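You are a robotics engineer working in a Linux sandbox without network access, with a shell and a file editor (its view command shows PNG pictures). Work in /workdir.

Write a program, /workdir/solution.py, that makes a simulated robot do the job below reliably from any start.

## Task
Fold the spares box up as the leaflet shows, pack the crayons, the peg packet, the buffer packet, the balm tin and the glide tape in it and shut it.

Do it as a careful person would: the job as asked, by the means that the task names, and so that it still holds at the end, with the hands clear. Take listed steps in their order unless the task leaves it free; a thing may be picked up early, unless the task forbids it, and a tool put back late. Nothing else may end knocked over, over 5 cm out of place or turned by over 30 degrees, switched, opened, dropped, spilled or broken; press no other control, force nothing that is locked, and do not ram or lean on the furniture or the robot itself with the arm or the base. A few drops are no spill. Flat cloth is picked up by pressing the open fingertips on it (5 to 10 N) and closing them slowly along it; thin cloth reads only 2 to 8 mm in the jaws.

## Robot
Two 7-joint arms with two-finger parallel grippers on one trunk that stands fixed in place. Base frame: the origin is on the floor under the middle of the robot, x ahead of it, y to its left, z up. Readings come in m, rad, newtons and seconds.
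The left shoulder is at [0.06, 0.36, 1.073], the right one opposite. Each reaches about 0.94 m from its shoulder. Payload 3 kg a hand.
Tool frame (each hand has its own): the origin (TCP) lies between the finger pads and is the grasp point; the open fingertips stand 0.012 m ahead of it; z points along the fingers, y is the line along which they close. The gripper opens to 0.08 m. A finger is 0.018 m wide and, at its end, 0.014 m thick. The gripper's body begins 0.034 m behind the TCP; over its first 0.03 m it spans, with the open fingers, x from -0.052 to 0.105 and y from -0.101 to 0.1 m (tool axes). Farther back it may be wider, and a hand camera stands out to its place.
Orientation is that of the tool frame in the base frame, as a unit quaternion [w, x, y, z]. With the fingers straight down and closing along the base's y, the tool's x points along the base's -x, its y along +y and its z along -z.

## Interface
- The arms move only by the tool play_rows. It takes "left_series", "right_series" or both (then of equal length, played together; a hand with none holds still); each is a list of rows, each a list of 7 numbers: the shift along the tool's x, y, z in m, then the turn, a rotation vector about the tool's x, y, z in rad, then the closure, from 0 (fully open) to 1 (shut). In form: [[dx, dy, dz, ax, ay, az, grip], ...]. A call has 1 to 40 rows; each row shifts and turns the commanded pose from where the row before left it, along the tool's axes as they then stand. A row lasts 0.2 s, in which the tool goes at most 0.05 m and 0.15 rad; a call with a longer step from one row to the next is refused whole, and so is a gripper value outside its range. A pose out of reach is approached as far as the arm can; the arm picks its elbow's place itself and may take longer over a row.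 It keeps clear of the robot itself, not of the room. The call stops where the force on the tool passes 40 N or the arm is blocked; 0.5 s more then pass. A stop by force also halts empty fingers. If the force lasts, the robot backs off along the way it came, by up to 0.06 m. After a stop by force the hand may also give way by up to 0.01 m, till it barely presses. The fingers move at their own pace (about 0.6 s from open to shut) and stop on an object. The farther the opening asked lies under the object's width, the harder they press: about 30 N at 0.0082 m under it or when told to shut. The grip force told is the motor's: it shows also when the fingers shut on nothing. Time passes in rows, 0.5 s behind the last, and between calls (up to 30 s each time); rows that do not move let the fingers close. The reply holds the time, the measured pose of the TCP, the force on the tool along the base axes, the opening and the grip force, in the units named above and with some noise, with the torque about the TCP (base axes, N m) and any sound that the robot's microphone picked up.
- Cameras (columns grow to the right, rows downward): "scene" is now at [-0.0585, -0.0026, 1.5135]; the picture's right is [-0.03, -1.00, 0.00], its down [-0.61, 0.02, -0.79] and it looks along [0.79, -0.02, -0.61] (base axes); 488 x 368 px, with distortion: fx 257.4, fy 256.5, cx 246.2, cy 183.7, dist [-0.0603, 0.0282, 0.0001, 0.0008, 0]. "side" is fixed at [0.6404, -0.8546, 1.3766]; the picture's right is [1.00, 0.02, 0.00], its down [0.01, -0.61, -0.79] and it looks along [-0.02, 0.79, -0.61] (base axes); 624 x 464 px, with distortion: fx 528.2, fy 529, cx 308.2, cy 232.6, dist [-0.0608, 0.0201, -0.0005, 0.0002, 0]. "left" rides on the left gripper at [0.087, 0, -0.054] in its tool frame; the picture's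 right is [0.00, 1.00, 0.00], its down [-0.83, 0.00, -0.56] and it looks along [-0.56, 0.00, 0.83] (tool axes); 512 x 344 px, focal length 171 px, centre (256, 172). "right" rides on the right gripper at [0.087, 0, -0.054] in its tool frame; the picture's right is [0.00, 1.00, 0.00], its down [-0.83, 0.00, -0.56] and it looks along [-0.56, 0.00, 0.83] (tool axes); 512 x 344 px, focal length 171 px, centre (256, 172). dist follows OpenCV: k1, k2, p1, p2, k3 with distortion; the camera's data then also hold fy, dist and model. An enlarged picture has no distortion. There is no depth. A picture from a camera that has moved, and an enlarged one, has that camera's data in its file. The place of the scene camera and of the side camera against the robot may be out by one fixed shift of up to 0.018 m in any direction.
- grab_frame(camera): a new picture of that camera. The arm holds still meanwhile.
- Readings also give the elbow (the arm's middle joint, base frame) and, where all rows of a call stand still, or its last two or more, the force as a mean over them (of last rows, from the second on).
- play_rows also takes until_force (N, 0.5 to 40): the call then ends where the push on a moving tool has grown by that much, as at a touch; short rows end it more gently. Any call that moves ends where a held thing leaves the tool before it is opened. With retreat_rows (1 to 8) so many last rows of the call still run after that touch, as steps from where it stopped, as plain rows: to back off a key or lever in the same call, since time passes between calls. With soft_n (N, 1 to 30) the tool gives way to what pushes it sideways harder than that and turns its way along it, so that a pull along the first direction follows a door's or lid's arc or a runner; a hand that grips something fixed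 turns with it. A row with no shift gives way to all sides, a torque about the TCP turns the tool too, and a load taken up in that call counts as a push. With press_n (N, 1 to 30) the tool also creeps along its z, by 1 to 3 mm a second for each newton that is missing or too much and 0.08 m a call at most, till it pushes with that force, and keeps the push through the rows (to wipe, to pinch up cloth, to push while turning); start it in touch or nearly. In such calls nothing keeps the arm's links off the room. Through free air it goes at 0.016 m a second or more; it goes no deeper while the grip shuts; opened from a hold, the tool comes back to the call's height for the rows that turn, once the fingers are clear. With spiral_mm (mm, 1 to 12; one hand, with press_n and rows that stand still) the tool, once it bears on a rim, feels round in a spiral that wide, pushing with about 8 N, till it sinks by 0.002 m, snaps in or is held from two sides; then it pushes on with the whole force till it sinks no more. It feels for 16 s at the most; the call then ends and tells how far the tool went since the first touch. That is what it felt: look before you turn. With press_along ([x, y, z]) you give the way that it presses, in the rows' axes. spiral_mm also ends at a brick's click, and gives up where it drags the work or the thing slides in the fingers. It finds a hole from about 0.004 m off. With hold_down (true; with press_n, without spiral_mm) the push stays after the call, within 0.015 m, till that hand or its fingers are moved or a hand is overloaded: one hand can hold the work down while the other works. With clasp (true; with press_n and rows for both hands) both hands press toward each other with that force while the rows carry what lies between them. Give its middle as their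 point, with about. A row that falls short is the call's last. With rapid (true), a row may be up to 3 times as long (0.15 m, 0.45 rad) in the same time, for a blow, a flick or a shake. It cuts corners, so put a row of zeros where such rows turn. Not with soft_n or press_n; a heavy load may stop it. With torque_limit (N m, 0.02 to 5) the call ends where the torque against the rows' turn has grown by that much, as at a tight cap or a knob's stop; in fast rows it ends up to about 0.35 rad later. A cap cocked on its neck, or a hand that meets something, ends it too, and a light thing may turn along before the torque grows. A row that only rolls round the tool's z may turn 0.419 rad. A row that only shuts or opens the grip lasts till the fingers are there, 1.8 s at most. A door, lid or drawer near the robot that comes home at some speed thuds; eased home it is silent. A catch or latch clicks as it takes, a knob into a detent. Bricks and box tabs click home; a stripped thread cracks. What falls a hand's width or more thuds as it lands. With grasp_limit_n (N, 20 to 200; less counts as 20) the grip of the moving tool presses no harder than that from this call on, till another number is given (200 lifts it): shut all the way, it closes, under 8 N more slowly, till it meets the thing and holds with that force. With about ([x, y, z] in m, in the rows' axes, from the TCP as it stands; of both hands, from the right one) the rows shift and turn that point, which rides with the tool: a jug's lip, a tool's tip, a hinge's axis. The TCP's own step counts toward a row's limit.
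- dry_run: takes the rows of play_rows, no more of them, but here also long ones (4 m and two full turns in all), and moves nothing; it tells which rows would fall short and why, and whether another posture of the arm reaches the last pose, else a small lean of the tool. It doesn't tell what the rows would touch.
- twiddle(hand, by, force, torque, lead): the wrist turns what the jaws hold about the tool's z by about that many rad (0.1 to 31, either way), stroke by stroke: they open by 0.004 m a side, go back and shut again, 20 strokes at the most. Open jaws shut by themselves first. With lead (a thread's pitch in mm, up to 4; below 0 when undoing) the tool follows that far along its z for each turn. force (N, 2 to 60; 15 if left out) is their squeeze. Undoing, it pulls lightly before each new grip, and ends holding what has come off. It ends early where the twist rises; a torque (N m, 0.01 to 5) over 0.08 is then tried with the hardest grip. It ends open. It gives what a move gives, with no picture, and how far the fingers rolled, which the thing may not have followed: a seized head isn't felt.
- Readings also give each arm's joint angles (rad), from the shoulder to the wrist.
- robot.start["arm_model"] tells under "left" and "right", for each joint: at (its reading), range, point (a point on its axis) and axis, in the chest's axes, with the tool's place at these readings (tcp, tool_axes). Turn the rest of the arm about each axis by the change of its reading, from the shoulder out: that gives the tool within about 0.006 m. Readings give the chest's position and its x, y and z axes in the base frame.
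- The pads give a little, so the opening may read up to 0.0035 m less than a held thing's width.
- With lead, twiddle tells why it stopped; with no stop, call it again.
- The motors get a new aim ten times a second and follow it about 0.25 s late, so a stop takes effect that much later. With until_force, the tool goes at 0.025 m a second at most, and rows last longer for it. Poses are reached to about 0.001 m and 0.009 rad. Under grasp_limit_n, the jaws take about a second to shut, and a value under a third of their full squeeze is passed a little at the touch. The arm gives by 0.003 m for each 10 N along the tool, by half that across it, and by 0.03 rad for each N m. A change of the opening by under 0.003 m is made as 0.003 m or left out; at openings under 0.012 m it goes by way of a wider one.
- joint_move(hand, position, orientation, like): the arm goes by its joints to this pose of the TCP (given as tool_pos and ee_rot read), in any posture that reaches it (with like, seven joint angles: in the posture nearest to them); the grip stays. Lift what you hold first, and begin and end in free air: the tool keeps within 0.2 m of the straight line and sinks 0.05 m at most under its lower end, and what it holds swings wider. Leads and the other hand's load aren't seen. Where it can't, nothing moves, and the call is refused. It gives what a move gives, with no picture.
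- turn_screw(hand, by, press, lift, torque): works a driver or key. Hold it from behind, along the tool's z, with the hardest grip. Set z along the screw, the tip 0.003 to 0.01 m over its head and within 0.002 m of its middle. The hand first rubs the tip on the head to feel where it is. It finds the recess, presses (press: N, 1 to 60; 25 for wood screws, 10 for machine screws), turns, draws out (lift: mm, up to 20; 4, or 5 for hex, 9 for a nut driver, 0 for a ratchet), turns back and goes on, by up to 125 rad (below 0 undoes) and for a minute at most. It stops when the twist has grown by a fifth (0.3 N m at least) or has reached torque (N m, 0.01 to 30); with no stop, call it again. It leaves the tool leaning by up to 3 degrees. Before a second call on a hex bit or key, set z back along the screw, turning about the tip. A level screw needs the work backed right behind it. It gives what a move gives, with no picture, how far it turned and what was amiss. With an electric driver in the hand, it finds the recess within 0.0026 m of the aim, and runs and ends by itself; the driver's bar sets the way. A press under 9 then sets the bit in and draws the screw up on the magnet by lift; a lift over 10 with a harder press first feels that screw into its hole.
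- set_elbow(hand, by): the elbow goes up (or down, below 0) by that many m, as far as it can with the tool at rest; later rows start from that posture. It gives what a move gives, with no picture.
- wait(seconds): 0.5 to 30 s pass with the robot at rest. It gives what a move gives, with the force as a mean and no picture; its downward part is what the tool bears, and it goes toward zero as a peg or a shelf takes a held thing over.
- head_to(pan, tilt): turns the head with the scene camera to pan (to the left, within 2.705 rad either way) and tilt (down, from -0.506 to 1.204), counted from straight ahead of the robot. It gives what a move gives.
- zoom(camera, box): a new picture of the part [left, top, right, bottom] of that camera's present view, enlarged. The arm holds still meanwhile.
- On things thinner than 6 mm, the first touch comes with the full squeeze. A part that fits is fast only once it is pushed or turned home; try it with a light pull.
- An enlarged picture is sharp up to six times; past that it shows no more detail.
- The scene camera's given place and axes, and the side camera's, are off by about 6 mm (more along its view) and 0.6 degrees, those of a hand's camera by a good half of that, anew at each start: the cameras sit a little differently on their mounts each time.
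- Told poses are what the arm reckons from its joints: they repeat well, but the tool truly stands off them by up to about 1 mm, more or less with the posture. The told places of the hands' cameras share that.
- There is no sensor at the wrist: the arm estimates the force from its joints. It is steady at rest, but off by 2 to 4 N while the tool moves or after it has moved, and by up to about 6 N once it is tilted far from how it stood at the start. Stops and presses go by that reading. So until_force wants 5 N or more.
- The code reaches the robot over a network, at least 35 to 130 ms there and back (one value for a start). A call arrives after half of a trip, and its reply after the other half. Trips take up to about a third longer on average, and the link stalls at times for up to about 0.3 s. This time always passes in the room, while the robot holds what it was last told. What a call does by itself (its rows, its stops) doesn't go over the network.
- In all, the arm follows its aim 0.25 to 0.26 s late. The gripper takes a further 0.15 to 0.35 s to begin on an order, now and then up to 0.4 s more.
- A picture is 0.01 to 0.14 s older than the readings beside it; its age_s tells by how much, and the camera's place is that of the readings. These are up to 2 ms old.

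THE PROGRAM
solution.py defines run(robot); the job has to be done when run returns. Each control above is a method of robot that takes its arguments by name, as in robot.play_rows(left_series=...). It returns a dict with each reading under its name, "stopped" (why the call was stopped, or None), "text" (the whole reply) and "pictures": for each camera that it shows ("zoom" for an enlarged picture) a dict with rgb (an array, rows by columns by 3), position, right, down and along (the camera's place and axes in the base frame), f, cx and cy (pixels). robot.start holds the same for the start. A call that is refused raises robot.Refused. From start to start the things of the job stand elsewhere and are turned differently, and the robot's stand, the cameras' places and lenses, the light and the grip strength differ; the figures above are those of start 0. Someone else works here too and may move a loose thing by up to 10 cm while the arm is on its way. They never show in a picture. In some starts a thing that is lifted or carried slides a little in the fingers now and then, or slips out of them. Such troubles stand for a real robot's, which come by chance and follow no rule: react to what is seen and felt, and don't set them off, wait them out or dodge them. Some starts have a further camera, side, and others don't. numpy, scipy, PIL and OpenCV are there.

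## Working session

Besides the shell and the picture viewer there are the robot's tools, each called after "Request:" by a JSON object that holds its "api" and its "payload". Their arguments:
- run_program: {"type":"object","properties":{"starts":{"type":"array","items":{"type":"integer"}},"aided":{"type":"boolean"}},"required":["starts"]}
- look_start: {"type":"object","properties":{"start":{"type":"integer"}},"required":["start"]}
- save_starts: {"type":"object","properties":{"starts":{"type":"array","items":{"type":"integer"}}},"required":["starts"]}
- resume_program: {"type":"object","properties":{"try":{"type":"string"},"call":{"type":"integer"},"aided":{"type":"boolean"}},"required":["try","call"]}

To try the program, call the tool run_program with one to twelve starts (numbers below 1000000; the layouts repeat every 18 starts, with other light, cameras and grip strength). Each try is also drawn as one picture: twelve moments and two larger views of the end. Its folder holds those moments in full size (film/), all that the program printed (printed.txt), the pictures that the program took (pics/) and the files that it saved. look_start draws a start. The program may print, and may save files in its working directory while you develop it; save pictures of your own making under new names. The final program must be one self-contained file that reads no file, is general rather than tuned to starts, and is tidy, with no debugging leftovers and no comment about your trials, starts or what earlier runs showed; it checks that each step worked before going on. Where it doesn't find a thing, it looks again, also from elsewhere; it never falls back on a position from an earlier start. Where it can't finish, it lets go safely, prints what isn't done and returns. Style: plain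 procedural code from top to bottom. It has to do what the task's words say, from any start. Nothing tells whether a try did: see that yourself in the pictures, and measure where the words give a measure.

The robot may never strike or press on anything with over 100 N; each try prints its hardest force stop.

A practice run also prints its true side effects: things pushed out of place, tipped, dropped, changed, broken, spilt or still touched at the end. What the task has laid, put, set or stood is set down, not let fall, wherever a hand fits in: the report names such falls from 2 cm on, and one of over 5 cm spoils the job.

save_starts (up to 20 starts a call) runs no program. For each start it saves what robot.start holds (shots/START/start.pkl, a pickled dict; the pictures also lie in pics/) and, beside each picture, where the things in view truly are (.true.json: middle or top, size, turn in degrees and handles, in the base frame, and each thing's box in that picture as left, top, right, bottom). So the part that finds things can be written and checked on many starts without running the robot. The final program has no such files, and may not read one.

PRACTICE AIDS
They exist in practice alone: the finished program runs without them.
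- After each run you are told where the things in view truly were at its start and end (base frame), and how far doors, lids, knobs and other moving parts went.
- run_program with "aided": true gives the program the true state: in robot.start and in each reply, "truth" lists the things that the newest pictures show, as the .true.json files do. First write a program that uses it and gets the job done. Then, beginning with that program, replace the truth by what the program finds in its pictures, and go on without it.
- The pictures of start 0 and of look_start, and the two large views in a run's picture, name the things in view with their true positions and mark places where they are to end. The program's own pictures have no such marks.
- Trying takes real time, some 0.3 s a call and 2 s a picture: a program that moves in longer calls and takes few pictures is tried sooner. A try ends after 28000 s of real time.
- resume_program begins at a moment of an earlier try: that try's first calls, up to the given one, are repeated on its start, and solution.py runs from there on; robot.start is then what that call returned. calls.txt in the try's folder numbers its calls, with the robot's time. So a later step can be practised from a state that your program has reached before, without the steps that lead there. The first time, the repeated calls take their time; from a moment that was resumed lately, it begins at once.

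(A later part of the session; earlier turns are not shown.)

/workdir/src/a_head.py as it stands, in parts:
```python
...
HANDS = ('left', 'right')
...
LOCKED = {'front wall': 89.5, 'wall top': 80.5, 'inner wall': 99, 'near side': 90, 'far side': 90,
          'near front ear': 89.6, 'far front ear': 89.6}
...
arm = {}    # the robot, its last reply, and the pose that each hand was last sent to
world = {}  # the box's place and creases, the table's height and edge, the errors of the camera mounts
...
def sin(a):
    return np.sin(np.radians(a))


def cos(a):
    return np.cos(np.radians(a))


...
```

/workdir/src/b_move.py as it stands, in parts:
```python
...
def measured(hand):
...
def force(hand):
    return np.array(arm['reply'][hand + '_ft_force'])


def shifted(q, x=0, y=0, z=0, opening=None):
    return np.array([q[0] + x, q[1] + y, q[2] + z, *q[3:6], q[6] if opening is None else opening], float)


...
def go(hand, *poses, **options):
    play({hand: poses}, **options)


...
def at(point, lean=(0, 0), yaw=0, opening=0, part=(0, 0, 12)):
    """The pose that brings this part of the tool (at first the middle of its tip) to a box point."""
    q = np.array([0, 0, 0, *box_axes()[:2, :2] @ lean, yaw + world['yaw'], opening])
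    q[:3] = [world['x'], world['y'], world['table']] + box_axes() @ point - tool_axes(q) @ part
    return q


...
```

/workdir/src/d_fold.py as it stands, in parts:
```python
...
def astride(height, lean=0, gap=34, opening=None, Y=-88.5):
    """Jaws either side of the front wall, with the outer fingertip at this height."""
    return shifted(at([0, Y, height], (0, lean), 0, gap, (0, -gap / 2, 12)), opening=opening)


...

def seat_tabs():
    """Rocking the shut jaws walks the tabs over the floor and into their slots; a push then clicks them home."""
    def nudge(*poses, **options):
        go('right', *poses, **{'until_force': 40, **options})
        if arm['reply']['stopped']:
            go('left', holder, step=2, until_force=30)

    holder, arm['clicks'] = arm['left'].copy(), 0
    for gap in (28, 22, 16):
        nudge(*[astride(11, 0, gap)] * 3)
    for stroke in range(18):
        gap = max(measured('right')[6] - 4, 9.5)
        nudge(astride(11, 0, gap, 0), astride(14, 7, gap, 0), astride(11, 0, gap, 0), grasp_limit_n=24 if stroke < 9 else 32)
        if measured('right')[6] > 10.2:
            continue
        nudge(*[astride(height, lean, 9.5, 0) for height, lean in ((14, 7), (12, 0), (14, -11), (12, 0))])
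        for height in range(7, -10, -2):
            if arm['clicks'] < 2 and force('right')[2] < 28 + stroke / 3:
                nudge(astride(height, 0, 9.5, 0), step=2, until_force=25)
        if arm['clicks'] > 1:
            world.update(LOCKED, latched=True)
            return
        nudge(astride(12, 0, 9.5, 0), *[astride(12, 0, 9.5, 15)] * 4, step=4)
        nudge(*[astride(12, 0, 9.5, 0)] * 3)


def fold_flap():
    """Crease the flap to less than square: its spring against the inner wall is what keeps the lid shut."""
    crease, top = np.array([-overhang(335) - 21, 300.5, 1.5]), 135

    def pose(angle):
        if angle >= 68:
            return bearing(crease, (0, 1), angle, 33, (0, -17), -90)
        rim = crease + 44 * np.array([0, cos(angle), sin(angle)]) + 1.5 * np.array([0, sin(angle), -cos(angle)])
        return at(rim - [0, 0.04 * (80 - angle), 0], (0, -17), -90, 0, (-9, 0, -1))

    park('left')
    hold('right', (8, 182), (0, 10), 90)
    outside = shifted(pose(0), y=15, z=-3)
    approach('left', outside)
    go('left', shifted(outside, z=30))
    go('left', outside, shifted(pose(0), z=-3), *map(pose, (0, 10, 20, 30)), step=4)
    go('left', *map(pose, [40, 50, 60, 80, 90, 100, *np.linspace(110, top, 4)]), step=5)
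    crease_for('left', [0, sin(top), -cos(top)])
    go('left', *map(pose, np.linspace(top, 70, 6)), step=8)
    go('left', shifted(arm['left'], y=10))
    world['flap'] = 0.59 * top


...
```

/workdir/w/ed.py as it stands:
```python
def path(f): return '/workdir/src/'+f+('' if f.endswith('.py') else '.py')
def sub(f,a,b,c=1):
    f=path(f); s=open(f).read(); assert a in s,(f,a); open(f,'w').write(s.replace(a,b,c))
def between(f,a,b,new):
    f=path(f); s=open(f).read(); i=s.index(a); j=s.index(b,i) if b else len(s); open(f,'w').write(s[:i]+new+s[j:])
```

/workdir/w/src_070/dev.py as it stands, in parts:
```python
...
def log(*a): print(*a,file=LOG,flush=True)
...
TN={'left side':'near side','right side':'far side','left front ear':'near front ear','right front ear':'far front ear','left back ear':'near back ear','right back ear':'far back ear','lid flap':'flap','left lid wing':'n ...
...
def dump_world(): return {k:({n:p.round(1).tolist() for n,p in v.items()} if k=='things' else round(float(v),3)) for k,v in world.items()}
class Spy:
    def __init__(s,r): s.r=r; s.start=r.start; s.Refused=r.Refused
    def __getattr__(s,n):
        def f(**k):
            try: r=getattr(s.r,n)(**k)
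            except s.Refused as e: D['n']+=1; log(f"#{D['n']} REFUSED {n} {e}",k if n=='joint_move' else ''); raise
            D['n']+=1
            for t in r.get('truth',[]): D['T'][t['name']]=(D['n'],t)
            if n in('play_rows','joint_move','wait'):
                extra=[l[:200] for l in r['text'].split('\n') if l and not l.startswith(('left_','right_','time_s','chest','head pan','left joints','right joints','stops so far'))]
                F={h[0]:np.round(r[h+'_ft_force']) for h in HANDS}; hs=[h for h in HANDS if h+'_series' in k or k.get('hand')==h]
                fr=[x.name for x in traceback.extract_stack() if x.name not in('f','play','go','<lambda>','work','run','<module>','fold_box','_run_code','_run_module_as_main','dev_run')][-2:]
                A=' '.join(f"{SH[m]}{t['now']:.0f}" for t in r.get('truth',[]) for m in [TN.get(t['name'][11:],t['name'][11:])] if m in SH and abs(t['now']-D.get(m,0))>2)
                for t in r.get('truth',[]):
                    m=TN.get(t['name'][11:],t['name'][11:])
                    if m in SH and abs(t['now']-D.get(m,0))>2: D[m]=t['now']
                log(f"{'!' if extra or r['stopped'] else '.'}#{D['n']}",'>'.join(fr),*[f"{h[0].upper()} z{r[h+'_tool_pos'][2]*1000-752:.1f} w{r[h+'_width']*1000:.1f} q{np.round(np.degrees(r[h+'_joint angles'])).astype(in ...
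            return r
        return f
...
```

```bash
cd /workdir && ./N 082_start17 303 336 170 | sed 's/q\[[^]]*\]//g'; echo ...; ./N 082_start17 486 527 170 | sed 's/q\[[^]]*\]//g'
```

```text
SEE #303 True 568/580 2s [570.8 -117.7 2 ] err[-0.9 -0.1 -0.1] sN=88 sF=88 eNf=87(-3) eFf=87(-4) eNb=86(-4) eFb=87(-4) h1=46 wF=21(-3) in=51
STEP rolling the front wall in #303
.#304 park>hover R z247.8 w79.6  F [1 -0 0] [-2 2 -1] 
.#305 approach>hover L z180.2 w80.0  F [-0 0 1] [-1 1 -1] 
CHECK left hold 268 268
.#307 roll_front_wall>hold L z62.6 w80.0  F [-1 1 1] [-1 1 -2] 
.#308 roll_front_wall>hold L z53.4 w80.0  F [-0 -0 1] [-1 1 -2] 
.#309 roll_front_wall>hold L z47.6 w78.9  F [0 -2 9] [-1 1 -2] 
.#310 roll_front_wall>hold L z46.4 w78.2  F [-0 -2 12] [-1 1 -2] sN91
.#311 roll_front_wall>hold L z45.7 w77.7  F [0 -1 15] [-1 1 -2] 
.#312 hover>grip R z248.1 w33.6  F [0 -1 16] [2 -0 -1] 
.#313 approach>hover R z147.9 w33.6  F [-1 -1 16] [0 0 -1] 
CHECK right roll_front_wall 211 309
.#315 roll_front_wall R z46.5 w33.6  F [-1 0 16] [1 1 1] 
.#316 roll_front_wall R z86.8 w33.4  F [-1 1 17] [1 1 -2] h183 eNf89 eFf89
.#317 roll_front_wall R z55.2 w33.1  F [-0 -1 16] [-1 -3 5] h269 h314 h190
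.#318 roll_front_wall R z16.4 w34.7  F [-1 -0 16] [1 -4 6] h346 h298
!#319 seat_tabs>nudge R z14.1 w28.1  F [0 -1 4] [-0 1 -1] h356 stopped in row 3 (right hand): the held thing left the tool
.#320 seat_tabs>nudge L z46.4 w80.0  F [2 -1 23] [-0 3 -1] 
.#321 seat_tabs>nudge R z13.1 w25.1  F [2 -2 22] [-1 7 3] h360
.#322 seat_tabs>nudge R z13.2 w23.9  F [2 -2 22] [0 10 1] h365 h294
.#323 seat_tabs>nudge R z14.7 w22.3  F [2 -1 21] [-3 4 8] h368
.#324 seat_tabs>nudge R z15.4 w21.6  F [1 0 22] [-4 3 10] h371 h291 eNb84
.#325 seat_tabs>nudge R z15.3 w21.2  F [2 2 22] [0 2 8] h373
.#326 seat_tabs>nudge R z15.5 w20.0  F [2 -1 21] [-1 3 7] h377 h287
.#327 seat_tabs>nudge R z15.4 w19.8  F [-1 1 23] [-2 3 7] 
.#328 seat_tabs>nudge R z15.2 w19.3  F [0 0 22] [-0 3 8] h381 h284
.#329 seat_tabs>nudge R z15.3 w17.9  F [1 2 23] [-0 4 5] h387 h280
.#330 seat_tabs>nudge R z15.1 w16.1  F [3 -0 22] [-0 2 7] h393 h276
.#331 seat_tabs>nudge R z14.3 w10.1  F [2 0 21] [0 -1 6] h3109 h270
.#332 seat_tabs>nudge R z13.2 w9.2  F [-1 3 22] [4 1 2] 
.#333 seat_tabs>nudge R z13.2 w9.2  F [-0 1 21] [-2 -0 12] 
.#334 seat_tabs>nudge R z13.2 w9.2  F [0 1 21] [-4 -1 17] 
.#335 seat_tabs>nudge R z13.1 w9.2  F [0 1 21] [-4 -2 21] 
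.#336 seat_tabs>nudge R z11.4 w9.2  F [0 1 21] [-6 -1 23] sF92
...
.#486 seat_tabs>nudge R z11.1 w22.8  F [-1 2 17] [2 3 0] h392
.#487 seat_tabs>nudge R z11.3 w16.3  F [-1 2 17] [1 6 0] h397
.#488 seat_tabs>nudge R z11.9 w9.2  F [-0 -1 15] [1 -1 -0] h3110 eNb84 eFb85
.#489 seat_tabs>nudge R z12.0 w9.2  F [-0 1 16] [1 -0 -0] h270
.#490 seat_tabs>nudge R z11.4 w9.2  F [0 0 15] [-3 -1 8] 
.#491 seat_tabs>nudge R z11.4 w9.2  F [0 0 15] [-5 -2 14] 
.#492 seat_tabs>nudge R z11.2 w9.2  F [0 0 15] [-7 -2 18] 
.#493 seat_tabs>nudge R z10.9 w9.2  F [1 0 15] [-8 -2 22] 
.#494 seat_tabs>nudge R z10.0 w9.2  F [1 0 14] [-11 -3 25] 
.#495 seat_tabs>nudge R z10.0 w9.2  F [1 0 14] [-8 -3 30] 
.#496 seat_tabs>nudge R z11.6 w15.4  F [-0 0 15] [0 2 -1] 
.#497 seat_tabs>nudge R z11.9 w9.2  F [-1 0 16] [2 1 -1] 
.#498 seat_tabs>nudge R z11.9 w9.2  F [-1 0 16] [-2 -2 1] 
.#499 seat_tabs>nudge R z12.1 w9.2  F [-1 3 19] [1 -3 -2] 
.#500 seat_tabs>nudge R z11.8 w9.2  F [0 1 18] [-4 -3 10] 
.#501 seat_tabs>nudge R z11.8 w9.2  F [0 1 18] [-6 -4 15] 
.#502 seat_tabs>nudge R z11.7 w9.2  F [1 1 17] [-8 -4 19] 
.#503 seat_tabs>nudge R z10.4 w9.2  F [1 1 17] [-8 -5 22] 
.#504 seat_tabs>nudge R z10.0 w9.2  F [1 1 17] [-8 -6 26] 
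.#505 seat_tabs>nudge R z10.0 w9.2  F [1 1 17] [-9 -6 29] 
.#506 seat_tabs>nudge R z11.0 w15.4  F [-0 2 17] [0 0 -0] h3108
.#507 seat_tabs>nudge R z11.2 w9.2  F [-0 2 17] [0 -0 -0] 
.#508 seat_tabs>nudge R z11.1 w9.2  F [-1 0 17] [2 -2 1] 
.#509 seat_tabs>nudge R z11.1 w9.2  F [-0 1 18] [2 -1 -1] h272
.#510 seat_tabs>nudge R z11.1 w9.2  F [0 0 17] [-2 -2 10] 
.#511 seat_tabs>nudge R z11.0 w9.2  F [0 0 17] [-4 -3 15] 
.#512 seat_tabs>nudge R z11.0 w9.2  F [0 0 17] [-6 -3 19] 
.#513 seat_tabs>nudge R z10.7 w9.2  F [0 0 16] [-8 -4 24] 
.#514 seat_tabs>nudge R z9.6 w9.2  F [0 0 17] [-8 -4 24] h3105 h275
.#515 seat_tabs>nudge R z9.2 w9.2  F [1 0 16] [-8 -4 28] h3102 h278
!#516 seat_tabs>nudge R z8.9 w9.2  F [1 0 16] [-10 -5 33] heard: click, click
.#517 roll_front_wall L z46.3 w79.1  F [1 2 15] [-10 -5 34] h399 h281 eNb101 eFb101
.#518 roll_front_wall L z56.8 w80.0  F [-1 1 0] [-8 -5 33] eNb86 eFb87
.#519 roll_front_wall R z10.9 w30.4  F [-1 1 1] [1 1 -0] h389 h290
.#520 roll_front_wall R z69.8 w30.4  F [-1 1 0] [1 2 0] 
.#523 hover>grip R z147.8 w80.0  F [-0 -0 1] [1 1 -1] 
SEE #527 True 651/680 2s [569.9 -126.7 2.1] err[-0.9 -1.2 -0.2] sN=89 sF=92 eNf=90 eFf=90 eNb=86(-3) eFb=87(-3) h1=89(+4) h2=90(-10) h3=89(+10) wF=21 in=50
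STEP folding the back ears #527
STEP folding the far wing #527
```

```bash
cd /workdir && cat > w/seat0.py <<'EOF'
arm.update({h:measured(h) for h in HANDS}); D['n']=357
def ang():
    a,b,c=[D['T']['spares box '+k][1]['now'] for k in('front wall','wall top','inner wall')]
    return f"h {a:.1f} {b:.1f} {c:.1f} tab y{-86.5-51.2*cos(a)-6.8*cos(a+b)-52*cos(a+b+c):.2f} z{1.5+51.2*sin(a)+6.8*sin(a+b)+52*sin(a+b+c):.2f}"
def N(tag,*poses,**o):
    go('right',*poses,**{'until_force':40,**o}); log('A',tag,np.round(measured('right')[[2,6]]-[752,0],1),np.round(force('right')),round(force('left')[2]),ang(),'CLICK' if arm['clicks'] else '', 'STOP' if arm['reply']['stopped'] else '')
    return arm['clicks']>1
N('free',astride(12,0,9.5,0),*[astride(12,0,9.5,15)]*4)
if force('left')[2]<10: go('left',shifted(arm['left'],z=-6,opening=80),step=2)
EOF
(cat w/seat0.py; cat <<'EOF'
N('shut',*[astride(12,0,9.5,0)]*4)
def inner(height,Y,w=16,lean=0): return at([0,Y,height],(0,lean),0,w,(0,w/2,12))
N('open',*[inner(12,-75)]*4)
for z in (10,8,7,6): N(f'down{z}',inner(z,-75),step=1)
for Y in np.arange(-75.5,-83,-.5):
    if N(f'Y{Y}',inner(6,Y),step=.25): break
for z in (4,2,0):
    if N(f'down{z}',inner(z,Y),step=1): break
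EOF
) | ./R 082_start17 'rolling' half
```

```text
082_start17 303
```

Request:
{"api": "resume_program", "payload": {"try": "082_start17", "call": 357, "aided": true}}

```text
start 17: the program ran to its end; ended at 692 s after 26 calls; force stops 1, the hardest at 40 N; side effects: spares box inner is still touched; spares box right back ear is still touched; spares box left back ear is still touched; spares box roll is still touched; picture: runs/085_start17/film.png
truly, at the start (base frame, m): spares box middle [0.724, -0.138, 0.741], turned 12.0 degrees; crayons middle [0.616, 0.316, 0.749], turned 8.0 degrees; spares box inside top [0.723, -0.137, 0.743], turned 12.0 degrees; peg packet middle [0.777, 0.308, 0.75], turned -76.0 degrees; buffer packet middle [0.607, -0.398, 0.749], turned -118.0 degrees; balm tin middle [0.735, -0.375, 0.75], turned -75.0 degrees; glide tape middle [0.926, -0.282, 0.749], turned -57.0 degrees; spares box left front ear middle [0.628, -0.274, 0.741], turned to -0.0 degrees (shut 90.0, open 0.0); spares box left side middle [0.604, -0.164, 0.741], turned to 0.0 degrees (shut 90.0, open 0.0); spares box left lid wing middle [0.567, 0.056, 0.741], turned to 0.0 degrees (shut 90.0, open 0.0); spares box lid flap middle [0.656, 0.176, 0.741], turned to 0.0 degrees (shut 90.0, open 0.0); spares box left back ear middle [0.581, -0.055, 0.741], turned to 0.0 degrees (shut 90.0, open 0.0); spares box lid middle [0.677, 0.076, 0.741], turned to 0.0 degrees (shut 90.0, open 0.0); spares box front wall middle [0.747, -0.248, 0.741], turned to -0.0 degrees (shut 90.0, open 0.0); spares box wall top middle [0.753, -0.276, 0.741], turned to -0.0 degrees (shut 90.0, open 0.0); spares box inner wall middle [0.759, -0.304, 0.741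], turned to -0.0 degrees (shut 90.0, open 0.0)
truly, at the end (base frame, m): spares box middle [0.572, -0.121, 0.741], turned 1.0 degrees; crayons middle [0.616, 0.316, 0.749], turned 8.0 degrees; spares box inside top [0.572, -0.12, 0.743], turned 1.0 degrees; peg packet middle [0.777, 0.308, 0.75], turned -76.0 degrees; buffer packet middle [0.607, -0.398, 0.749], turned -118.0 degrees; balm tin middle [0.735, -0.375, 0.75], turned -75.0 degrees; glide tape middle [0.926, -0.282, 0.749], turned -57.0 degrees; spares box front wall middle [0.574, -0.208, 0.767], turned to 89.2 degrees (shut 90.0, open 0.0); spares box inner wall middle [0.574, -0.199, 0.77], turned to 100.0 degrees (shut 90.0, open 0.0); spares box wall top middle [0.574, -0.205, 0.794], turned to 72.5 degrees (shut 90.0, open 0.0); spares box back wall middle [0.569, -0.009, 0.742], turned to 0.0 degrees (shut 90.0, open 0.0); spares box left front ear middle [0.508, -0.206, 0.766], turned to 89.6 degrees (shut 90.0, open 0.0); spares box right front ear middle [0.64, -0.203, 0.766], turned to 89.6 degrees (shut 90.0, open 0.0); spares box right back ear middle [0.637, -0.034, 0.766], turned to 84.9 degrees (shut 90.0, open 0.0); spares box left back ear middle [0.502, -0.036, 0.766], turned to 83.1 degrees (shut 90.0, open 0.0); spares box left side middle [0.476, -0.124, 0.767], turned to 91.7 degrees (shut 90.0, open 0.0)
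truly, parts that move: spares box left front ear turns from 90 (shut) to 0 (open) degrees: -0 at the start, -0 to 89.6 on the way, 89.6 at the end; spares box left side turns from 90 (shut) to 0 (open) degrees: 0 at the start, 0 to 91.7 on the way, 91.7 at the end; spares box left lid wing turns from 90 (shut) to 0 (open) degrees: 0 at the start, 0 to 0 on the way, 0 at the end; spares box lid flap turns from 90 (shut) to 0 (open) degrees: 0 at the start, 0 to 0 on the way, 0 at the end; spares box left back ear turns from 90 (shut) to 0 (open) degrees: 0 at the start, 0 to 86.9 on the way, 83.1 at the end; spares box lid turns from 90 (shut) to 0 (open) degrees: 0 at the start, 0 to 0 on the way, 0 at the end; spares box front wall turns from 90 (shut) to 0 (open) degrees: -0 at the start, -0 to 90 on the way, 89.2 at the end; spares box wall top turns from 90 (shut) to 0 (open) degrees: -0 at the start, -0 to 72.5 on the way, 72.5 at the end
```

```bash
cd /workdir && ./M '^A|FAILED'
```

```text
== runs/085_start17
A free [10.8 15.6] [ 1. 2. -2.] 7 h 89.4 71.1 102.6 tab y-74.38 z3.34 
A shut [11.4 9.2] [ 1. -2. -0.] 17 h 90.0 69.4 110.7 tab y-80.23 z3.09 
A open [11.5 16.6] [ 1. 2. -1.] 17 h 89.3 70.4 101.7 tab y-72.97 z3.64 
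A down10 [10.2 16.3] [-0. 3. 2.] 17 h 89.3 71.3 101.3 tab y-73.38 z3.47 
A down8 [10.1 16.3] [-1. 3. 6.] 17 h 89.3 71.9 100.7 tab y-73.36 z3.41 
A down7 [10.1 16.3] [-3. 3. 9.] 16 h 89.3 72.3 100.3 tab y-73.35 z3.36 
A down6 [10. 16.3] [-4. 3. 11.] 17 h 89.2 72.3 100.3 tab y-73.35 z3.38 
A Y-75.5 [10. 16.3] [-4. 3. 11.] 17 h 89.2 72.4 100.2 tab y-73.35 z3.37 
A Y-76.0 [10. 16.6] [-4. 3. 11.] 16 h 89.2 72.4 100.2 tab y-73.35 z3.37 
A Y-76.5 [10. 16.6] [-4. 5. 11.] 17 h 89.2 72.4 100.1 tab y-73.26 z3.39 
A Y-77.0 [10. 16.6] [-4. 5. 11.] 16 h 89.2 72.4 100.1 tab y-73.26 z3.39 
A Y-77.5 [10. 16.6] [-4. 7. 11.] 16 h 89.2 72.4 100.1 tab y-73.26 z3.39 
A Y-78.0 [10. 16.6] [-4. 7. 11.] 16 h 89.2 72.4 100.1 tab y-73.26 z3.39 
A Y-78.5 [10. 16.6] [-3. 7. 11.] 16 h 89.2 72.4 100.1 tab y-73.26 z3.39 
A Y-79.0 [ 9.8 16.8] [-4. 9. 11.] 16 h 89.2 72.5 100.0 tab y-73.25 z3.37 
A Y-79.5 [ 9.8 16.8] [-3. 9. 11.] 16 h 89.2 72.5 100.0 tab y-73.25 z3.37 
A Y-80.0 [ 9.8 16.8] [-3. 9. 10.] 16 h 89.2 72.5 100.0 tab y-73.25 z3.37 
A Y-80.5 [ 9.8 17. ] [-3. 11. 10.] 16 h 89.2 72.5 100.0 tab y-73.25 z3.37 
A Y-81.0 [ 9.8 17. ] [-3. 11. 10.] 16 h 89.2 72.5 100.0 tab y-73.25 z3.37 
A Y-81.5 [ 9.9 16.8] [-3. 11. 10.] 16 h 89.2 72.5 100.0 tab y-73.25 z3.37 
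A Y-82.0 [ 9.9 17. ] [-3. 12. 10.] 16 h 89.2 72.5 100.1 tab y-73.34 z3.36 
A Y-82.5 [ 9.8 17. ] [ 0. 10. 8.] 16 h 89.2 72.5 100.1 tab y-73.34 z3.36 
A down4 [ 9.8 16.8] [-5. 8. 14.] 17 h 89.2 72.5 100.1 tab y-73.34 z3.36 
A down2 [ 9.8 16.8] [-5. 8. 16.] 16 h 89.2 72.5 100.1 tab y-73.34 z3.36 
A down0 [ 9.8 16.8] [-5. 7. 22.] 16 h 89.2 72.5 100.0 tab y-73.25 z3.37 
```

```bash
cd /workdir && (cat w/seat0.py; cat <<'EOF'
N('shut',*[astride(12,0,9.5,0)]*4)
for w in (12,11.5,11,10.5,10,9.5):
    N('open',*[astride(12,0,9.5,15)]*4)
    N(f'w{w}',*[astride(12,0,9.5,w)]*5)
for w in (10.5,11,10):
    N('open',*[astride(12,0,9.5,15)]*4)
    N(f'w{w}',*[astride(12,0,9.5,w)]*5)
    for z in (8,5,2,-1):
        if N(f'down{z}',astride(z,0,9.5,w),step=1): return
EOF
) | ./R 082_start17 'rolling' half
```

```text
082_start17 303
```

Request:
{"api": "resume_program", "payload": {"try": "082_start17", "call": 357, "aided": true}}

```text
start 17: the program ran to its end; ended at 715 s after 33 calls; force stops 1, the hardest at 40 N; side effects: spares box front is still touched; spares box inner is still touched; spares box right back ear is still touched; spares box left back ear is still touched; spares box roll is still touched; picture: runs/086_start17/film.png
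truly, at the start (base frame, m): spares box middle [0.724, -0.138, 0.741], turned 12.0 degrees; crayons middle [0.616, 0.316, 0.749], turned 8.0 degrees; spares box inside top [0.723, -0.137, 0.743], turned 12.0 degrees; peg packet middle [0.777, 0.308, 0.75], turned -76.0 degrees; buffer packet middle [0.607, -0.398, 0.749], turned -118.0 degrees; balm tin middle [0.735, -0.375, 0.75], turned -75.0 degrees; glide tape middle [0.926, -0.282, 0.749], turned -57.0 degrees; spares box left front ear middle [0.628, -0.274, 0.741], turned to -0.0 degrees (shut 90.0, open 0.0); spares box left side middle [0.604, -0.164, 0.741], turned to 0.0 degrees (shut 90.0, open 0.0); spares box left lid wing middle [0.567, 0.056, 0.741], turned to 0.0 degrees (shut 90.0, open 0.0); spares box lid flap middle [0.656, 0.176, 0.741], turned to 0.0 degrees (shut 90.0, open 0.0); spares box left back ear middle [0.581, -0.055, 0.741], turned to 0.0 degrees (shut 90.0, open 0.0); spares box lid middle [0.677, 0.076, 0.741], turned to 0.0 degrees (shut 90.0, open 0.0); spares box front wall middle [0.747, -0.248, 0.741], turned to -0.0 degrees (shut 90.0, open 0.0); spares box wall top middle [0.753, -0.276, 0.741], turned to -0.0 degrees (shut 90.0, open 0.0); spares box inner wall middle [0.759, -0.304, 0.741], turned to -0.0 degrees (shut 90.0, open 0.0)
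truly, at the end (base frame, m): spares box middle [0.573, -0.119, 0.741], turned 2.0 degrees; crayons middle [0.616, 0.316, 0.749], turned 8.0 degrees; spares box inside top [0.573, -0.117, 0.743], turned 2.0 degrees; peg packet middle [0.777, 0.308, 0.75], turned -76.0 degrees; buffer packet middle [0.607, -0.398, 0.749], turned -118.0 degrees; balm tin middle [0.735, -0.375, 0.75], turned -75.0 degrees; glide tape middle [0.926, -0.282, 0.749], turned -57.0 degrees; spares box front wall middle [0.576, -0.205, 0.767], turned to 89.7 degrees (shut 90.0, open 0.0); spares box inner wall middle [0.575, -0.198, 0.77], turned to 107.0 degrees (shut 90.0, open 0.0); spares box wall top middle [0.575, -0.202, 0.794], turned to 70.0 degrees (shut 90.0, open 0.0); spares box back wall middle [0.569, -0.006, 0.741], turned to 0.0 degrees (shut 90.0, open 0.0); spares box left front ear middle [0.509, -0.204, 0.766], turned to 89.6 degrees (shut 90.0, open 0.0); spares box right front ear middle [0.642, -0.2, 0.766], turned to 89.6 degrees (shut 90.0, open 0.0); spares box right back ear middle [0.637, -0.032, 0.766], turned to 88.5 degrees (shut 90.0, open 0.0); spares box left back ear middle [0.503, -0.035, 0.766], turned to 85.5 degrees (shut 90.0, open 0.0); spares box left side middle [0.477, -0.122, 0.767], turned to 91.7 degrees (shut 90.0, open 0.0)
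truly, parts that move: spares box left front ear turns from 90 (shut) to 0 (open) degrees: -0 at the start, -0 to 89.6 on the way, 89.6 at the end; spares box left side turns from 90 (shut) to 0 (open) degrees: 0 at the start, 0 to 91.7 on the way, 91.7 at the end; spares box left lid wing turns from 90 (shut) to 0 (open) degrees: 0 at the start, 0 to 0 on the way, 0 at the end; spares box lid flap turns from 90 (shut) to 0 (open) degrees: 0 at the start, 0 to 0 on the way, 0 at the end; spares box left back ear turns from 90 (shut) to 0 (open) degrees: 0 at the start, 0 to 87.3 on the way, 85.5 at the end; spares box lid turns from 90 (shut) to 0 (open) degrees: 0 at the start, 0 to 0 on the way, 0 at the end; spares box front wall turns from 90 (shut) to 0 (open) degrees: -0 at the start, -0 to 90 on the way, 89.7 at the end; spares box wall top turns from 90 (shut) to 0 (open) degrees: -0 at the start, -0 to 71.1 on the way, 70 at the end
```

```bash
cd /workdir && ./M '^A|FAILED'
```

```text
== runs/086_start17
A free [10.7 15.6] [ 1. 3. -1.] 7 h 89.4 70.7 103.6 tab y-74.94 z3.33 
A shut [11.2 9.2] [ 2. -3. -1.] 16 h 90.0 69.5 110.5 tab y-80.13 z3.08 
A open [11.3 15.6] [ 3. 4. -0.] 16 h 89.5 70.0 104.9 tab y-75.50 z3.33 
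A w12 [11.4 13.1] [ 1. 3. -0.] 16 h 89.5 70.0 105.0 tab y-75.59 z3.32 
A open [11.6 16.3] [ 1. 2. -1.] 16 h 89.3 70.3 102.2 tab y-73.34 z3.60 
A w11.5 [11.7 13.3] [ 1. 2. -0.] 16 h 89.5 70.5 104.0 tab y-75.12 z3.31 
A open [11.8 13.3] [ 1. 2. -0.] 15 h 89.5 70.4 104.1 tab y-75.13 z3.32 
A w11 [11.6 13.1] [1. 0. 0.] 15 h 89.5 70.0 105.0 tab y-75.59 z3.32 
A open [10.9 16.1] [ 0. 3. -2.] 15 h 89.3 70.2 102.6 tab y-73.61 z3.57 
A w10.5 [11.6 12.6] [ 1. 0. -2.] 16 h 89.6 69.9 105.3 tab y-75.78 z3.29 
A open [10.9 15.9] [-0. 2. -1.] 15 h 89.4 70.1 102.7 tab y-73.61 z3.56 
A w10 [11.7 10.3] [ 1. -0. -1.] 4 h 89.9 69.4 109.3 tab y-78.96 z3.12 STOP
A open [11.6 15. ] [ 1. 2. -1.] 4 h 89.4 71.1 102.6 tab y-74.38 z3.34 
A w9.5 [11.9 11.3] [ 1. -0. -2.] 5 h 89.7 69.7 107.4 tab y-77.50 z3.17 
A open [12.1 15.2] [ 0. 2. -1.] 5 h 89.7 69.9 107.1 tab y-77.40 z3.16 
A w10.5 [12.1 11.5] [ 0. 1. -1.] 5 h 89.7 69.8 107.1 tab y-77.31 z3.17 
A down8 [10.3 11.7] [-1. 1. 5.] 5 h 89.7 69.8 107.1 tab y-77.31 z3.17 
A down5 [10.2 11.5] [-4. -0. 11.] 4 h 89.7 69.9 107.1 tab y-77.40 z3.16 
A down2 [10.1 11.5] [-5. -1. 17.] 4 h 89.7 69.9 107.1 tab y-77.40 z3.16 
A down-1 [10.1 11.5] [-8. -2. 25.] 4 h 89.7 70.0 107.0 tab y-77.40 z3.14 
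A open [12.2 14.5] [-0. 3. -0.] 5 h 89.7 70.1 106.8 tab y-77.30 z3.14 
A w11 [12.2 11.7] [-0. 3. -0.] 5 h 89.7 69.8 107.0 tab y-77.22 z3.18 
A down8 [10.2 11.7] [-0. 0. 4.] 5 h 89.7 69.8 107.0 tab y-77.22 z3.18 
A down5 [10.1 11.7] [-1. -0. 11.] 4 h 89.7 69.9 107.0 tab y-77.31 z3.16 
A down2 [10. 11.7] [-4. 1. 18.] 4 h 89.7 70.0 106.9 tab y-77.31 z3.15 
A down-1 [10. 11.7] [-7. -0. 25.] 4 h 89.7 70.0 106.8 tab y-77.22 z3.16 
A open [12.3 14.7] [ 0. 1. -1.] 5 h 89.6 70.1 106.6 tab y-77.12 z3.17 
A w10 [12.3 11.5] [0. 2. 0.] 5 h 89.7 69.8 107.0 tab y-77.22 z3.18 
A down8 [11.1 11.5] [-2. 0. 7.] 5 h 89.7 69.8 107.0 tab y-77.22 z3.18 
A down5 [10.1 11.5] [-3. 0. 11.] 5 h 89.7 69.9 107.0 tab y-77.31 z3.16 
A down2 [10. 11.5] [-4. -0. 18.] 5 h 89.7 69.9 107.0 tab y-77.31 z3.16 
A down-1 [10. 11.5] [-7. -1. 25.] 4 h 89.7 70.0 107.0 tab y-77.40 z3.14 
```

```bash
cd /workdir && (cat w/seat0.py; cat <<'EOF'
def h2(): return D['T']['spares box wall top'][1]['now']
def reset():
    if h2()>74:
        N('pull',*[astride(12,0,9.5,0)]*4,astride(24,0,9.5,0),step=3); N('pull2',*[astride(24,0,9.5,17)]*4)
    N('open',*[astride(12,0,9.5,17)]*4)
N('shut',*[astride(12,0,9.5,0)]*4,grasp_limit_n=20)
for l in (3,6,9,12,0):
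    N(f'shut lean{l}',astride(14,l,9.5,0))
    if h2()>74: break
reset()
for w in (12,10.5):
    N(f'w{w}',*[astride(14,0,9.5,w)]*5)
    for l in range(-2,-19,-2):
        N(f'lean{l}',astride(14,l+1,9.5,w),astride(14,l,9.5,w))
        if h2()>74: break
    N('back',astride(14,0,9.5,w))
    reset()
w=12
N(f'w{w}',*[astride(14,0,9.5,w)]*5)
for l in range(3,22,3):
    N(f'yaw{l}',*[astride(14,0,9.5,w)+[0,0,0,0,0,l-k,0] for k in (2,1,0)])
    if h2()>74: break
EOF
) | ./R 082_start17 'rolling' half
```

```text
082_start17 303
```

Request:
{"api": "resume_program", "payload": {"try": "082_start17", "call": 357, "aided": true}}

```text
start 17: the program ran to its end; ended at 708 s after 32 calls; force stops 1, the hardest at 40 N; side effects: spares box front is still touched; spares box right back ear is still touched; spares box left back ear is still touched; picture: runs/087_start17/film.png
truly, at the start (base frame, m): spares box middle [0.724, -0.138, 0.741], turned 12.0 degrees; crayons middle [0.616, 0.316, 0.749], turned 8.0 degrees; spares box inside top [0.723, -0.137, 0.743], turned 12.0 degrees; peg packet middle [0.777, 0.308, 0.75], turned -76.0 degrees; buffer packet middle [0.607, -0.398, 0.749], turned -118.0 degrees; balm tin middle [0.735, -0.375, 0.75], turned -75.0 degrees; glide tape middle [0.926, -0.282, 0.749], turned -57.0 degrees; spares box left front ear middle [0.628, -0.274, 0.741], turned to -0.0 degrees (shut 90.0, open 0.0); spares box left side middle [0.604, -0.164, 0.741], turned to 0.0 degrees (shut 90.0, open 0.0); spares box left lid wing middle [0.567, 0.056, 0.741], turned to 0.0 degrees (shut 90.0, open 0.0); spares box lid flap middle [0.656, 0.176, 0.741], turned to 0.0 degrees (shut 90.0, open 0.0); spares box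 left back ear middle [0.581, -0.055, 0.741], turned to 0.0 degrees (shut 90.0, open 0.0); spares box lid middle [0.677, 0.076, 0.741], turned to 0.0 degrees (shut 90.0, open 0.0); spares box front wall middle [0.747, -0.248, 0.741], turned to -0.0 degrees (shut 90.0, open 0.0); spares box wall top middle [0.753, -0.276, 0.741], turned to -0.0 degrees (shut 90.0, open 0.0); spares box inner wall middle [0.759, -0.304, 0.741], turned to -0.0 degrees (shut 90.0, open 0.0)
truly, at the end (base frame, m): spares box middle [0.572, -0.118, 0.742], turned 2.0 degrees; crayons middle [0.616, 0.316, 0.749], turned 8.0 degrees; spares box inside top [0.572, -0.117, 0.743], turned 2.0 degrees; peg packet middle [0.777, 0.308, 0.75], turned -76.0 degrees; buffer packet middle [0.607, -0.398, 0.749], turned -118.0 degrees; balm tin middle [0.735, -0.375, 0.75], turned -75.0 degrees; glide tape middle [0.926, -0.282, 0.749], turned -57.0 degrees; spares box front wall middle [0.574, -0.205, 0.767], turned to 89.6 degrees (shut 90.0, open 0.0); spares box inner wall middle [0.574, -0.198, 0.769], turned to 102.5 degrees (shut 90.0, open 0.0); spares box wall top middle [0.574, -0.202, 0.793], turned to 76.5 degrees (shut 90.0, open 0.0); spares box back wall middle [0.569, -0.006, 0.742], turned to 0.0 degrees (shut 90.0, open 0.0); spares box left front ear middle [0.508, -0.204, 0.766], turned to 89.6 degrees (shut 90.0, open 0.0); spares box right front ear middle [0.641, -0.2, 0.766], turned to 89.6 degrees (shut 90.0, open 0.0); spares box right back ear middle [0.637, -0.033, 0.766], turned to 88.9 degrees (shut 90.0, open 0.0); spares box left back ear middle [0.503, -0.036, 0.766], turned to 87.8 degrees (shut 90.0, open 0.0); spares box left side middle [0.476, -0.121, 0.767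], turned to 91.5 degrees (shut 90.0, open 0.0)
truly, parts that move: spares box left front ear turns from 90 (shut) to 0 (open) degrees: -0 at the start, -0 to 89.6 on the way, 89.6 at the end; spares box left side turns from 90 (shut) to 0 (open) degrees: 0 at the start, 0 to 91.7 on the way, 91.5 at the end; spares box left lid wing turns from 90 (shut) to 0 (open) degrees: 0 at the start, 0 to 0 on the way, 0 at the end; spares box lid flap turns from 90 (shut) to 0 (open) degrees: 0 at the start, 0 to 0 on the way, 0 at the end; spares box left back ear turns from 90 (shut) to 0 (open) degrees: 0 at the start, 0 to 89.5 on the way, 87.8 at the end; spares box lid turns from 90 (shut) to 0 (open) degrees: 0 at the start, 0 to 0 on the way, 0 at the end; spares box front wall turns from 90 (shut) to 0 (open) degrees: -0 at the start, -0 to 90 on the way, 89.6 at the end; spares box wall top turns from 90 (shut) to 0 (open) degrees: -0 at the start, -0 to 76.5 on the way, 76.5 at the end
```

```bash
cd /workdir && ./M '^A|FAILED'
```

```text
== runs/087_start17
A free [10.7 15.6] [ 1. 3. -1.] 7 h 89.4 70.7 103.6 tab y-74.94 z3.33 
A shut [11.9 9.2] [ 2. -2. -1.] 16 h 90.0 69.6 110.4 tab y-80.13 z3.07 
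A shut lean3 [12.6 9.7] [ 3. 2. -2.] 16 h 90.0 69.4 110.6 tab y-80.13 z3.09 
A shut lean6 [12.9 10.6] [ 1. 2. -3.] 16 h 90.0 69.2 110.8 tab y-80.14 z3.11 
A shut lean9 [13.1 11.5] [ 1. 2. -5.] 16 h 90.0 68.9 111.1 tab y-80.16 z3.15 
A shut lean12 [13.1 12.4] [ 2. 6. -5.] 16 h 90.0 68.8 111.2 tab y-80.16 z3.16 
A shut lean0 [13.6 9.2] [ 1. -3. -1.] 16 h 90.0 69.1 110.9 tab y-80.15 z3.13 
A open [11.9 17.7] [-0. 2. -1.] 15 h 89.2 70.7 100.7 tab y-72.34 z3.73 
A w12 [12.9 13.8] [ 0. 1. -1.] 15 h 89.4 70.9 103.0 tab y-74.57 z3.34 
A lean-2 [13.4 14.3] [ 1. 0. -1.] 15 h 89.4 70.9 103.1 tab y-74.66 z3.33 
A lean-4 [13.3 14.5] [ 1. -0. 0.] 15 h 89.5 70.7 103.6 tab y-74.93 z3.31 
A lean-6 [13.1 14.7] [-0. 1. 1.] 15 h 89.5 70.3 104.4 tab y-75.31 z3.31 
A lean-8 [13.1 15. ] [ 1. -4. -0.] 15 h 89.7 69.8 105.6 tab y-75.96 z3.27 
A lean-10 [12.2 14.5] [ 4. -6. 0.] 15 h 89.8 69.7 107.5 tab y-77.59 z3.15 
A lean-12 [11.7 15. ] [ 1. -6. 2.] 15 h 89.9 69.6 107.8 tab y-77.77 z3.14 
A lean-14 [11.4 14.7] [ 2. -3. -0.] 16 h 89.9 69.3 109.1 tab y-78.69 z3.14 
A lean-16 [11.4 14.3] [-1. -5. 1.] 16 h 90.0 69.6 110.4 tab y-80.13 z3.07 
A lean-18 [10.9 15. ] [ 1. -4. 0.] 16 h 90.0 69.7 110.3 tab y-80.12 z3.06 
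A back [13. 11.5] [-0. 1. -2.] 5 h 89.9 69.9 108.8 tab y-78.94 z3.06 STOP
A open [12.2 17.5] [ 0. 1. -1.] 4 h 89.8 70.4 108.3 tab y-78.92 z3.02 
A w10.5 [13.6 10.8] [ 0. 2. -2.] 5 h 89.8 70.8 108.0 tab y-78.99 z2.97 
A lean-2 [13.5 10.8] [-0. 2. -1.] 4 h 89.8 70.9 107.8 tab y-78.90 z2.97 
A lean-4 [13.5 11.3] [1. 0. 0.] 5 h 89.8 71.3 107.8 tab y-79.25 z2.91 
A lean-6 [13.1 11.3] [ 1. 0. -0.] 5 h 89.9 72.5 107.4 tab y-79.93 z2.76 
A lean-8 [13. 11.7] [ 1. -3. -1.] 5 h 90.0 75.5 104.7 tab y-80.10 z2.40 
A back [13.6 10.6] [-1. 2. -2.] 2 h 89.7 76.2 102.8 tab y-78.99 z2.37 STOP
A pull [23.3 9.7] [ 0. -1. -3.] 3 h 89.7 76.5 103.8 tab y-80.16 z2.32 
A pull2 [23.9 16.6] [ 1. 2. -1.] 2 h 89.6 76.5 102.5 tab y-78.99 z2.35 
A open [12. 16.6] [ 0. 1. -2.] 2 h 89.6 76.5 102.5 tab y-78.99 z2.35 
A w12 [14. 11.7] [ 1. 2. -2.] 3 h 89.6 76.5 102.5 tab y-78.99 z2.35 
A yaw3 [13.9 11.7] [ 0. -0. 0.] 3 h 89.6 76.5 102.5 tab y-78.99 z2.35 
```

```bash
cd /workdir && python3 - <<'EOF'
exec(open('w/ed.py').read())
s=open('src/d_fold.py').read()
a=s.index('def seat_tabs():'); b=s.index('def fold_flap():')
s=s[:a]+'''def seat_tabs():
    """Rocking the shut jaws walks the tabs over the floor; rocked slowly and a little open, they let the tabs sink in."""
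    def nudge(*poses, **options):
        go('right', *poses, **{'until_force': 40, **options})
        if arm['reply']['stopped']:
            go('left', holder, step=2, until_force=30)

    holder, arm['clicks'] = arm['left'].copy(), 0
    for gap in (28, 22, 16):
        nudge(*[astride(11, 0, gap)] * 3)
    for stroke in range(24):
        gap = max(measured('right')[6] - 4, 9.5)
        nudge(astride(11, 0, gap, 0), astride(14, 7, gap, 0), astride(11, 0, gap, 0), grasp_limit_n=24 if stroke < 9 else 32)
        if measured('right')[6] > 10.2:
            continue
        opening = (10.3, 9.9, 10.7)[stroke % 3]
        nudge(*[astride(14, 0, 9.5, opening)] * 5)
        for lean in (-3, -6, -9, -12, -14, -12, -9, -6, -3, 0):
            nudge(*np.linspace(arm['right'], astride(14, lean, 9.5, opening), 4)[1:])
        for height in range(8, -5, -3):
            if arm['clicks'] < 2 and force('right')[2] < 25:
                nudge(astride(height, 0, 9.5, opening), step=2, until_force=25)
        if arm['clicks'] > 1:
            world.update(LOCKED, latched=True)
            return
        nudge(*[astride(12, 0, 9.5, 0)] * 4, step=4)


'''+s[b:]
open('src/d_fold.py','w').write(s)
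s=open('src/dev.py').read()
if 'def tab(' not in s:
    s=s.replace("class Spy:","""def tab():
    try: a,b,c=[D['T']['spares box '+k][1]['now'] for k in('front wall','wall top','inner wall')]
    except KeyError: return ''
    return f"h2={b:.1f} tab {-86.5-51.2*cos(a)-6.8*cos(a+b)-52*cos(a+b+c):.2f}/{1.5+51.2*sin(a)+6.8*sin(a+b)+52*sin(a+b+c):.2f}"
class Spy:""").replace("                for t in r.get('truth',[]):\n                    m=TN","                if 'seat_tabs' in fr: A=tab()\n                for t in r.get('truth',[]):\n                    m=TN")
    open('src/dev.py','w').write(s)
EOF
cat > w/seat1.py <<'EOF'
arm.update({h:measured(h) for h in HANDS}); D['n']=357
go('right',astride(12,0,9.5,0),*[astride(12,0,9.5,15)]*4,until_force=40)
if force('left')[2]<10: go('left',shifted(arm['left'],z=-6,opening=80),step=2)
seat_tabs()
EOF
cat w/seat1.py | ./R 082_start17 'rolling' half
```

```text
082_start17 303
```

Request:
{"api": "resume_program", "payload": {"try": "082_start17", "call": 357, "aided": true}}

```text
start 17: the program ran to its end; ended at 1042 s after 294 calls; force stops 4, the hardest at 73 N; side effects: spares box front is still touched; spares box inner is still touched; spares box right back ear is still touched; spares box left back ear is still touched; picture: runs/088_start17/film.png
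truly, at the start (base frame, m): spares box middle [0.724, -0.138, 0.741], turned 12.0 degrees; crayons middle [0.616, 0.316, 0.749], turned 8.0 degrees; spares box inside top [0.723, -0.137, 0.743], turned 12.0 degrees; peg packet middle [0.777, 0.308, 0.75], turned -76.0 degrees; buffer packet middle [0.607, -0.398, 0.749], turned -118.0 degrees; balm tin middle [0.735, -0.375, 0.75], turned -75.0 degrees; glide tape middle [0.926, -0.282, 0.749], turned -57.0 degrees; spares box left front ear middle [0.628, -0.274, 0.741], turned to -0.0 degrees (shut 90.0, open 0.0); spares box left side middle [0.604, -0.164, 0.741], turned to 0.0 degrees (shut 90.0, open 0.0); spares box left lid wing middle [0.567, 0.056, 0.741], turned to 0.0 degrees (shut 90.0, open 0.0); spares box lid flap middle [0.656, 0.176, 0.741], turned to 0.0 degrees (shut 90.0, open 0.0); spares box left back ear middle [0.581, -0.055, 0.741], turned to 0.0 degrees (shut 90.0, open 0.0); spares box lid middle [0.677, 0.076, 0.741], turned to 0.0 degrees (shut 90.0, open 0.0); spares box front wall middle [0.747, -0.248, 0.741], turned to -0.0 degrees (shut 90.0, open 0.0); spares box wall top middle [0.753, -0.276, 0.741], turned to -0.0 degrees (shut 90.0, open 0.0); spares box inner wall middle [0.759, -0.304, 0.741], turned to -0.0 degrees (shut 90.0, open 0.0)
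truly, at the end (base frame, m): spares box middle [0.572, -0.118, 0.742], turned 2.0 degrees; crayons middle [0.616, 0.316, 0.749], turned 8.0 degrees; spares box inside top [0.571, -0.116, 0.743], turned 2.0 degrees; peg packet middle [0.777, 0.308, 0.75], turned -76.0 degrees; buffer packet middle [0.607, -0.398, 0.749], turned -118.0 degrees; balm tin middle [0.735, -0.375, 0.75], turned -75.0 degrees; glide tape middle [0.926, -0.282, 0.749], turned -57.0 degrees; spares box front wall middle [0.574, -0.204, 0.768], turned to 90.0 degrees (shut 90.0, open 0.0); spares box inner wall middle [0.574, -0.198, 0.769], turned to 100.2 degrees (shut 90.0, open 0.0); spares box wall top middle [0.574, -0.2, 0.794], turned to 80.3 degrees (shut 90.0, open 0.0); spares box back wall middle [0.569, -0.005, 0.741], turned to 0.2 degrees (shut 90.0, open 0.0); spares box left front ear middle [0.507, -0.203, 0.767], turned to 89.6 degrees (shut 90.0, open 0.0); spares box right front ear middle [0.64, -0.199, 0.767], turned to 89.6 degrees (shut 90.0, open 0.0); spares box right back ear middle [0.637, -0.034, 0.766], turned to 93.4 degrees (shut 90.0, open 0.0); spares box left back ear middle [0.502, -0.036, 0.766], turned to 89.7 degrees (shut 90.0, open 0.0); spares box left side middle [0.476, -0.12, 0.767], turned to 91.5 degrees (shut 90.0, open 0.0)
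truly, parts that move: spares box left front ear turns from 90 (shut) to 0 (open) degrees: -0 at the start, -0 to 90 on the way, 89.6 at the end; spares box left side turns from 90 (shut) to 0 (open) degrees: 0 at the start, 0 to 91.8 on the way, 91.5 at the end; spares box left lid wing turns from 90 (shut) to 0 (open) degrees: 0 at the start, 0 to 0 on the way, 0 at the end; spares box lid flap turns from 90 (shut) to 0 (open) degrees: 0 at the start, 0 to 0 on the way, 0 at the end; spares box left back ear turns from 90 (shut) to 0 (open) degrees: 0 at the start, 0 to 91 on the way, 89.7 at the end; spares box lid turns from 90 (shut) to 0 (open) degrees: 0 at the start, 0 to 0 on the way, 0 at the end; spares box front wall turns from 90 (shut) to 0 (open) degrees: -0 at the start, -0 to 90.5 on the way, 90 at the end; spares box wall top turns from 90 (shut) to 0 (open) degrees: -0 at the start, -0 to 80.4 on the way, 80.3 at the end
```

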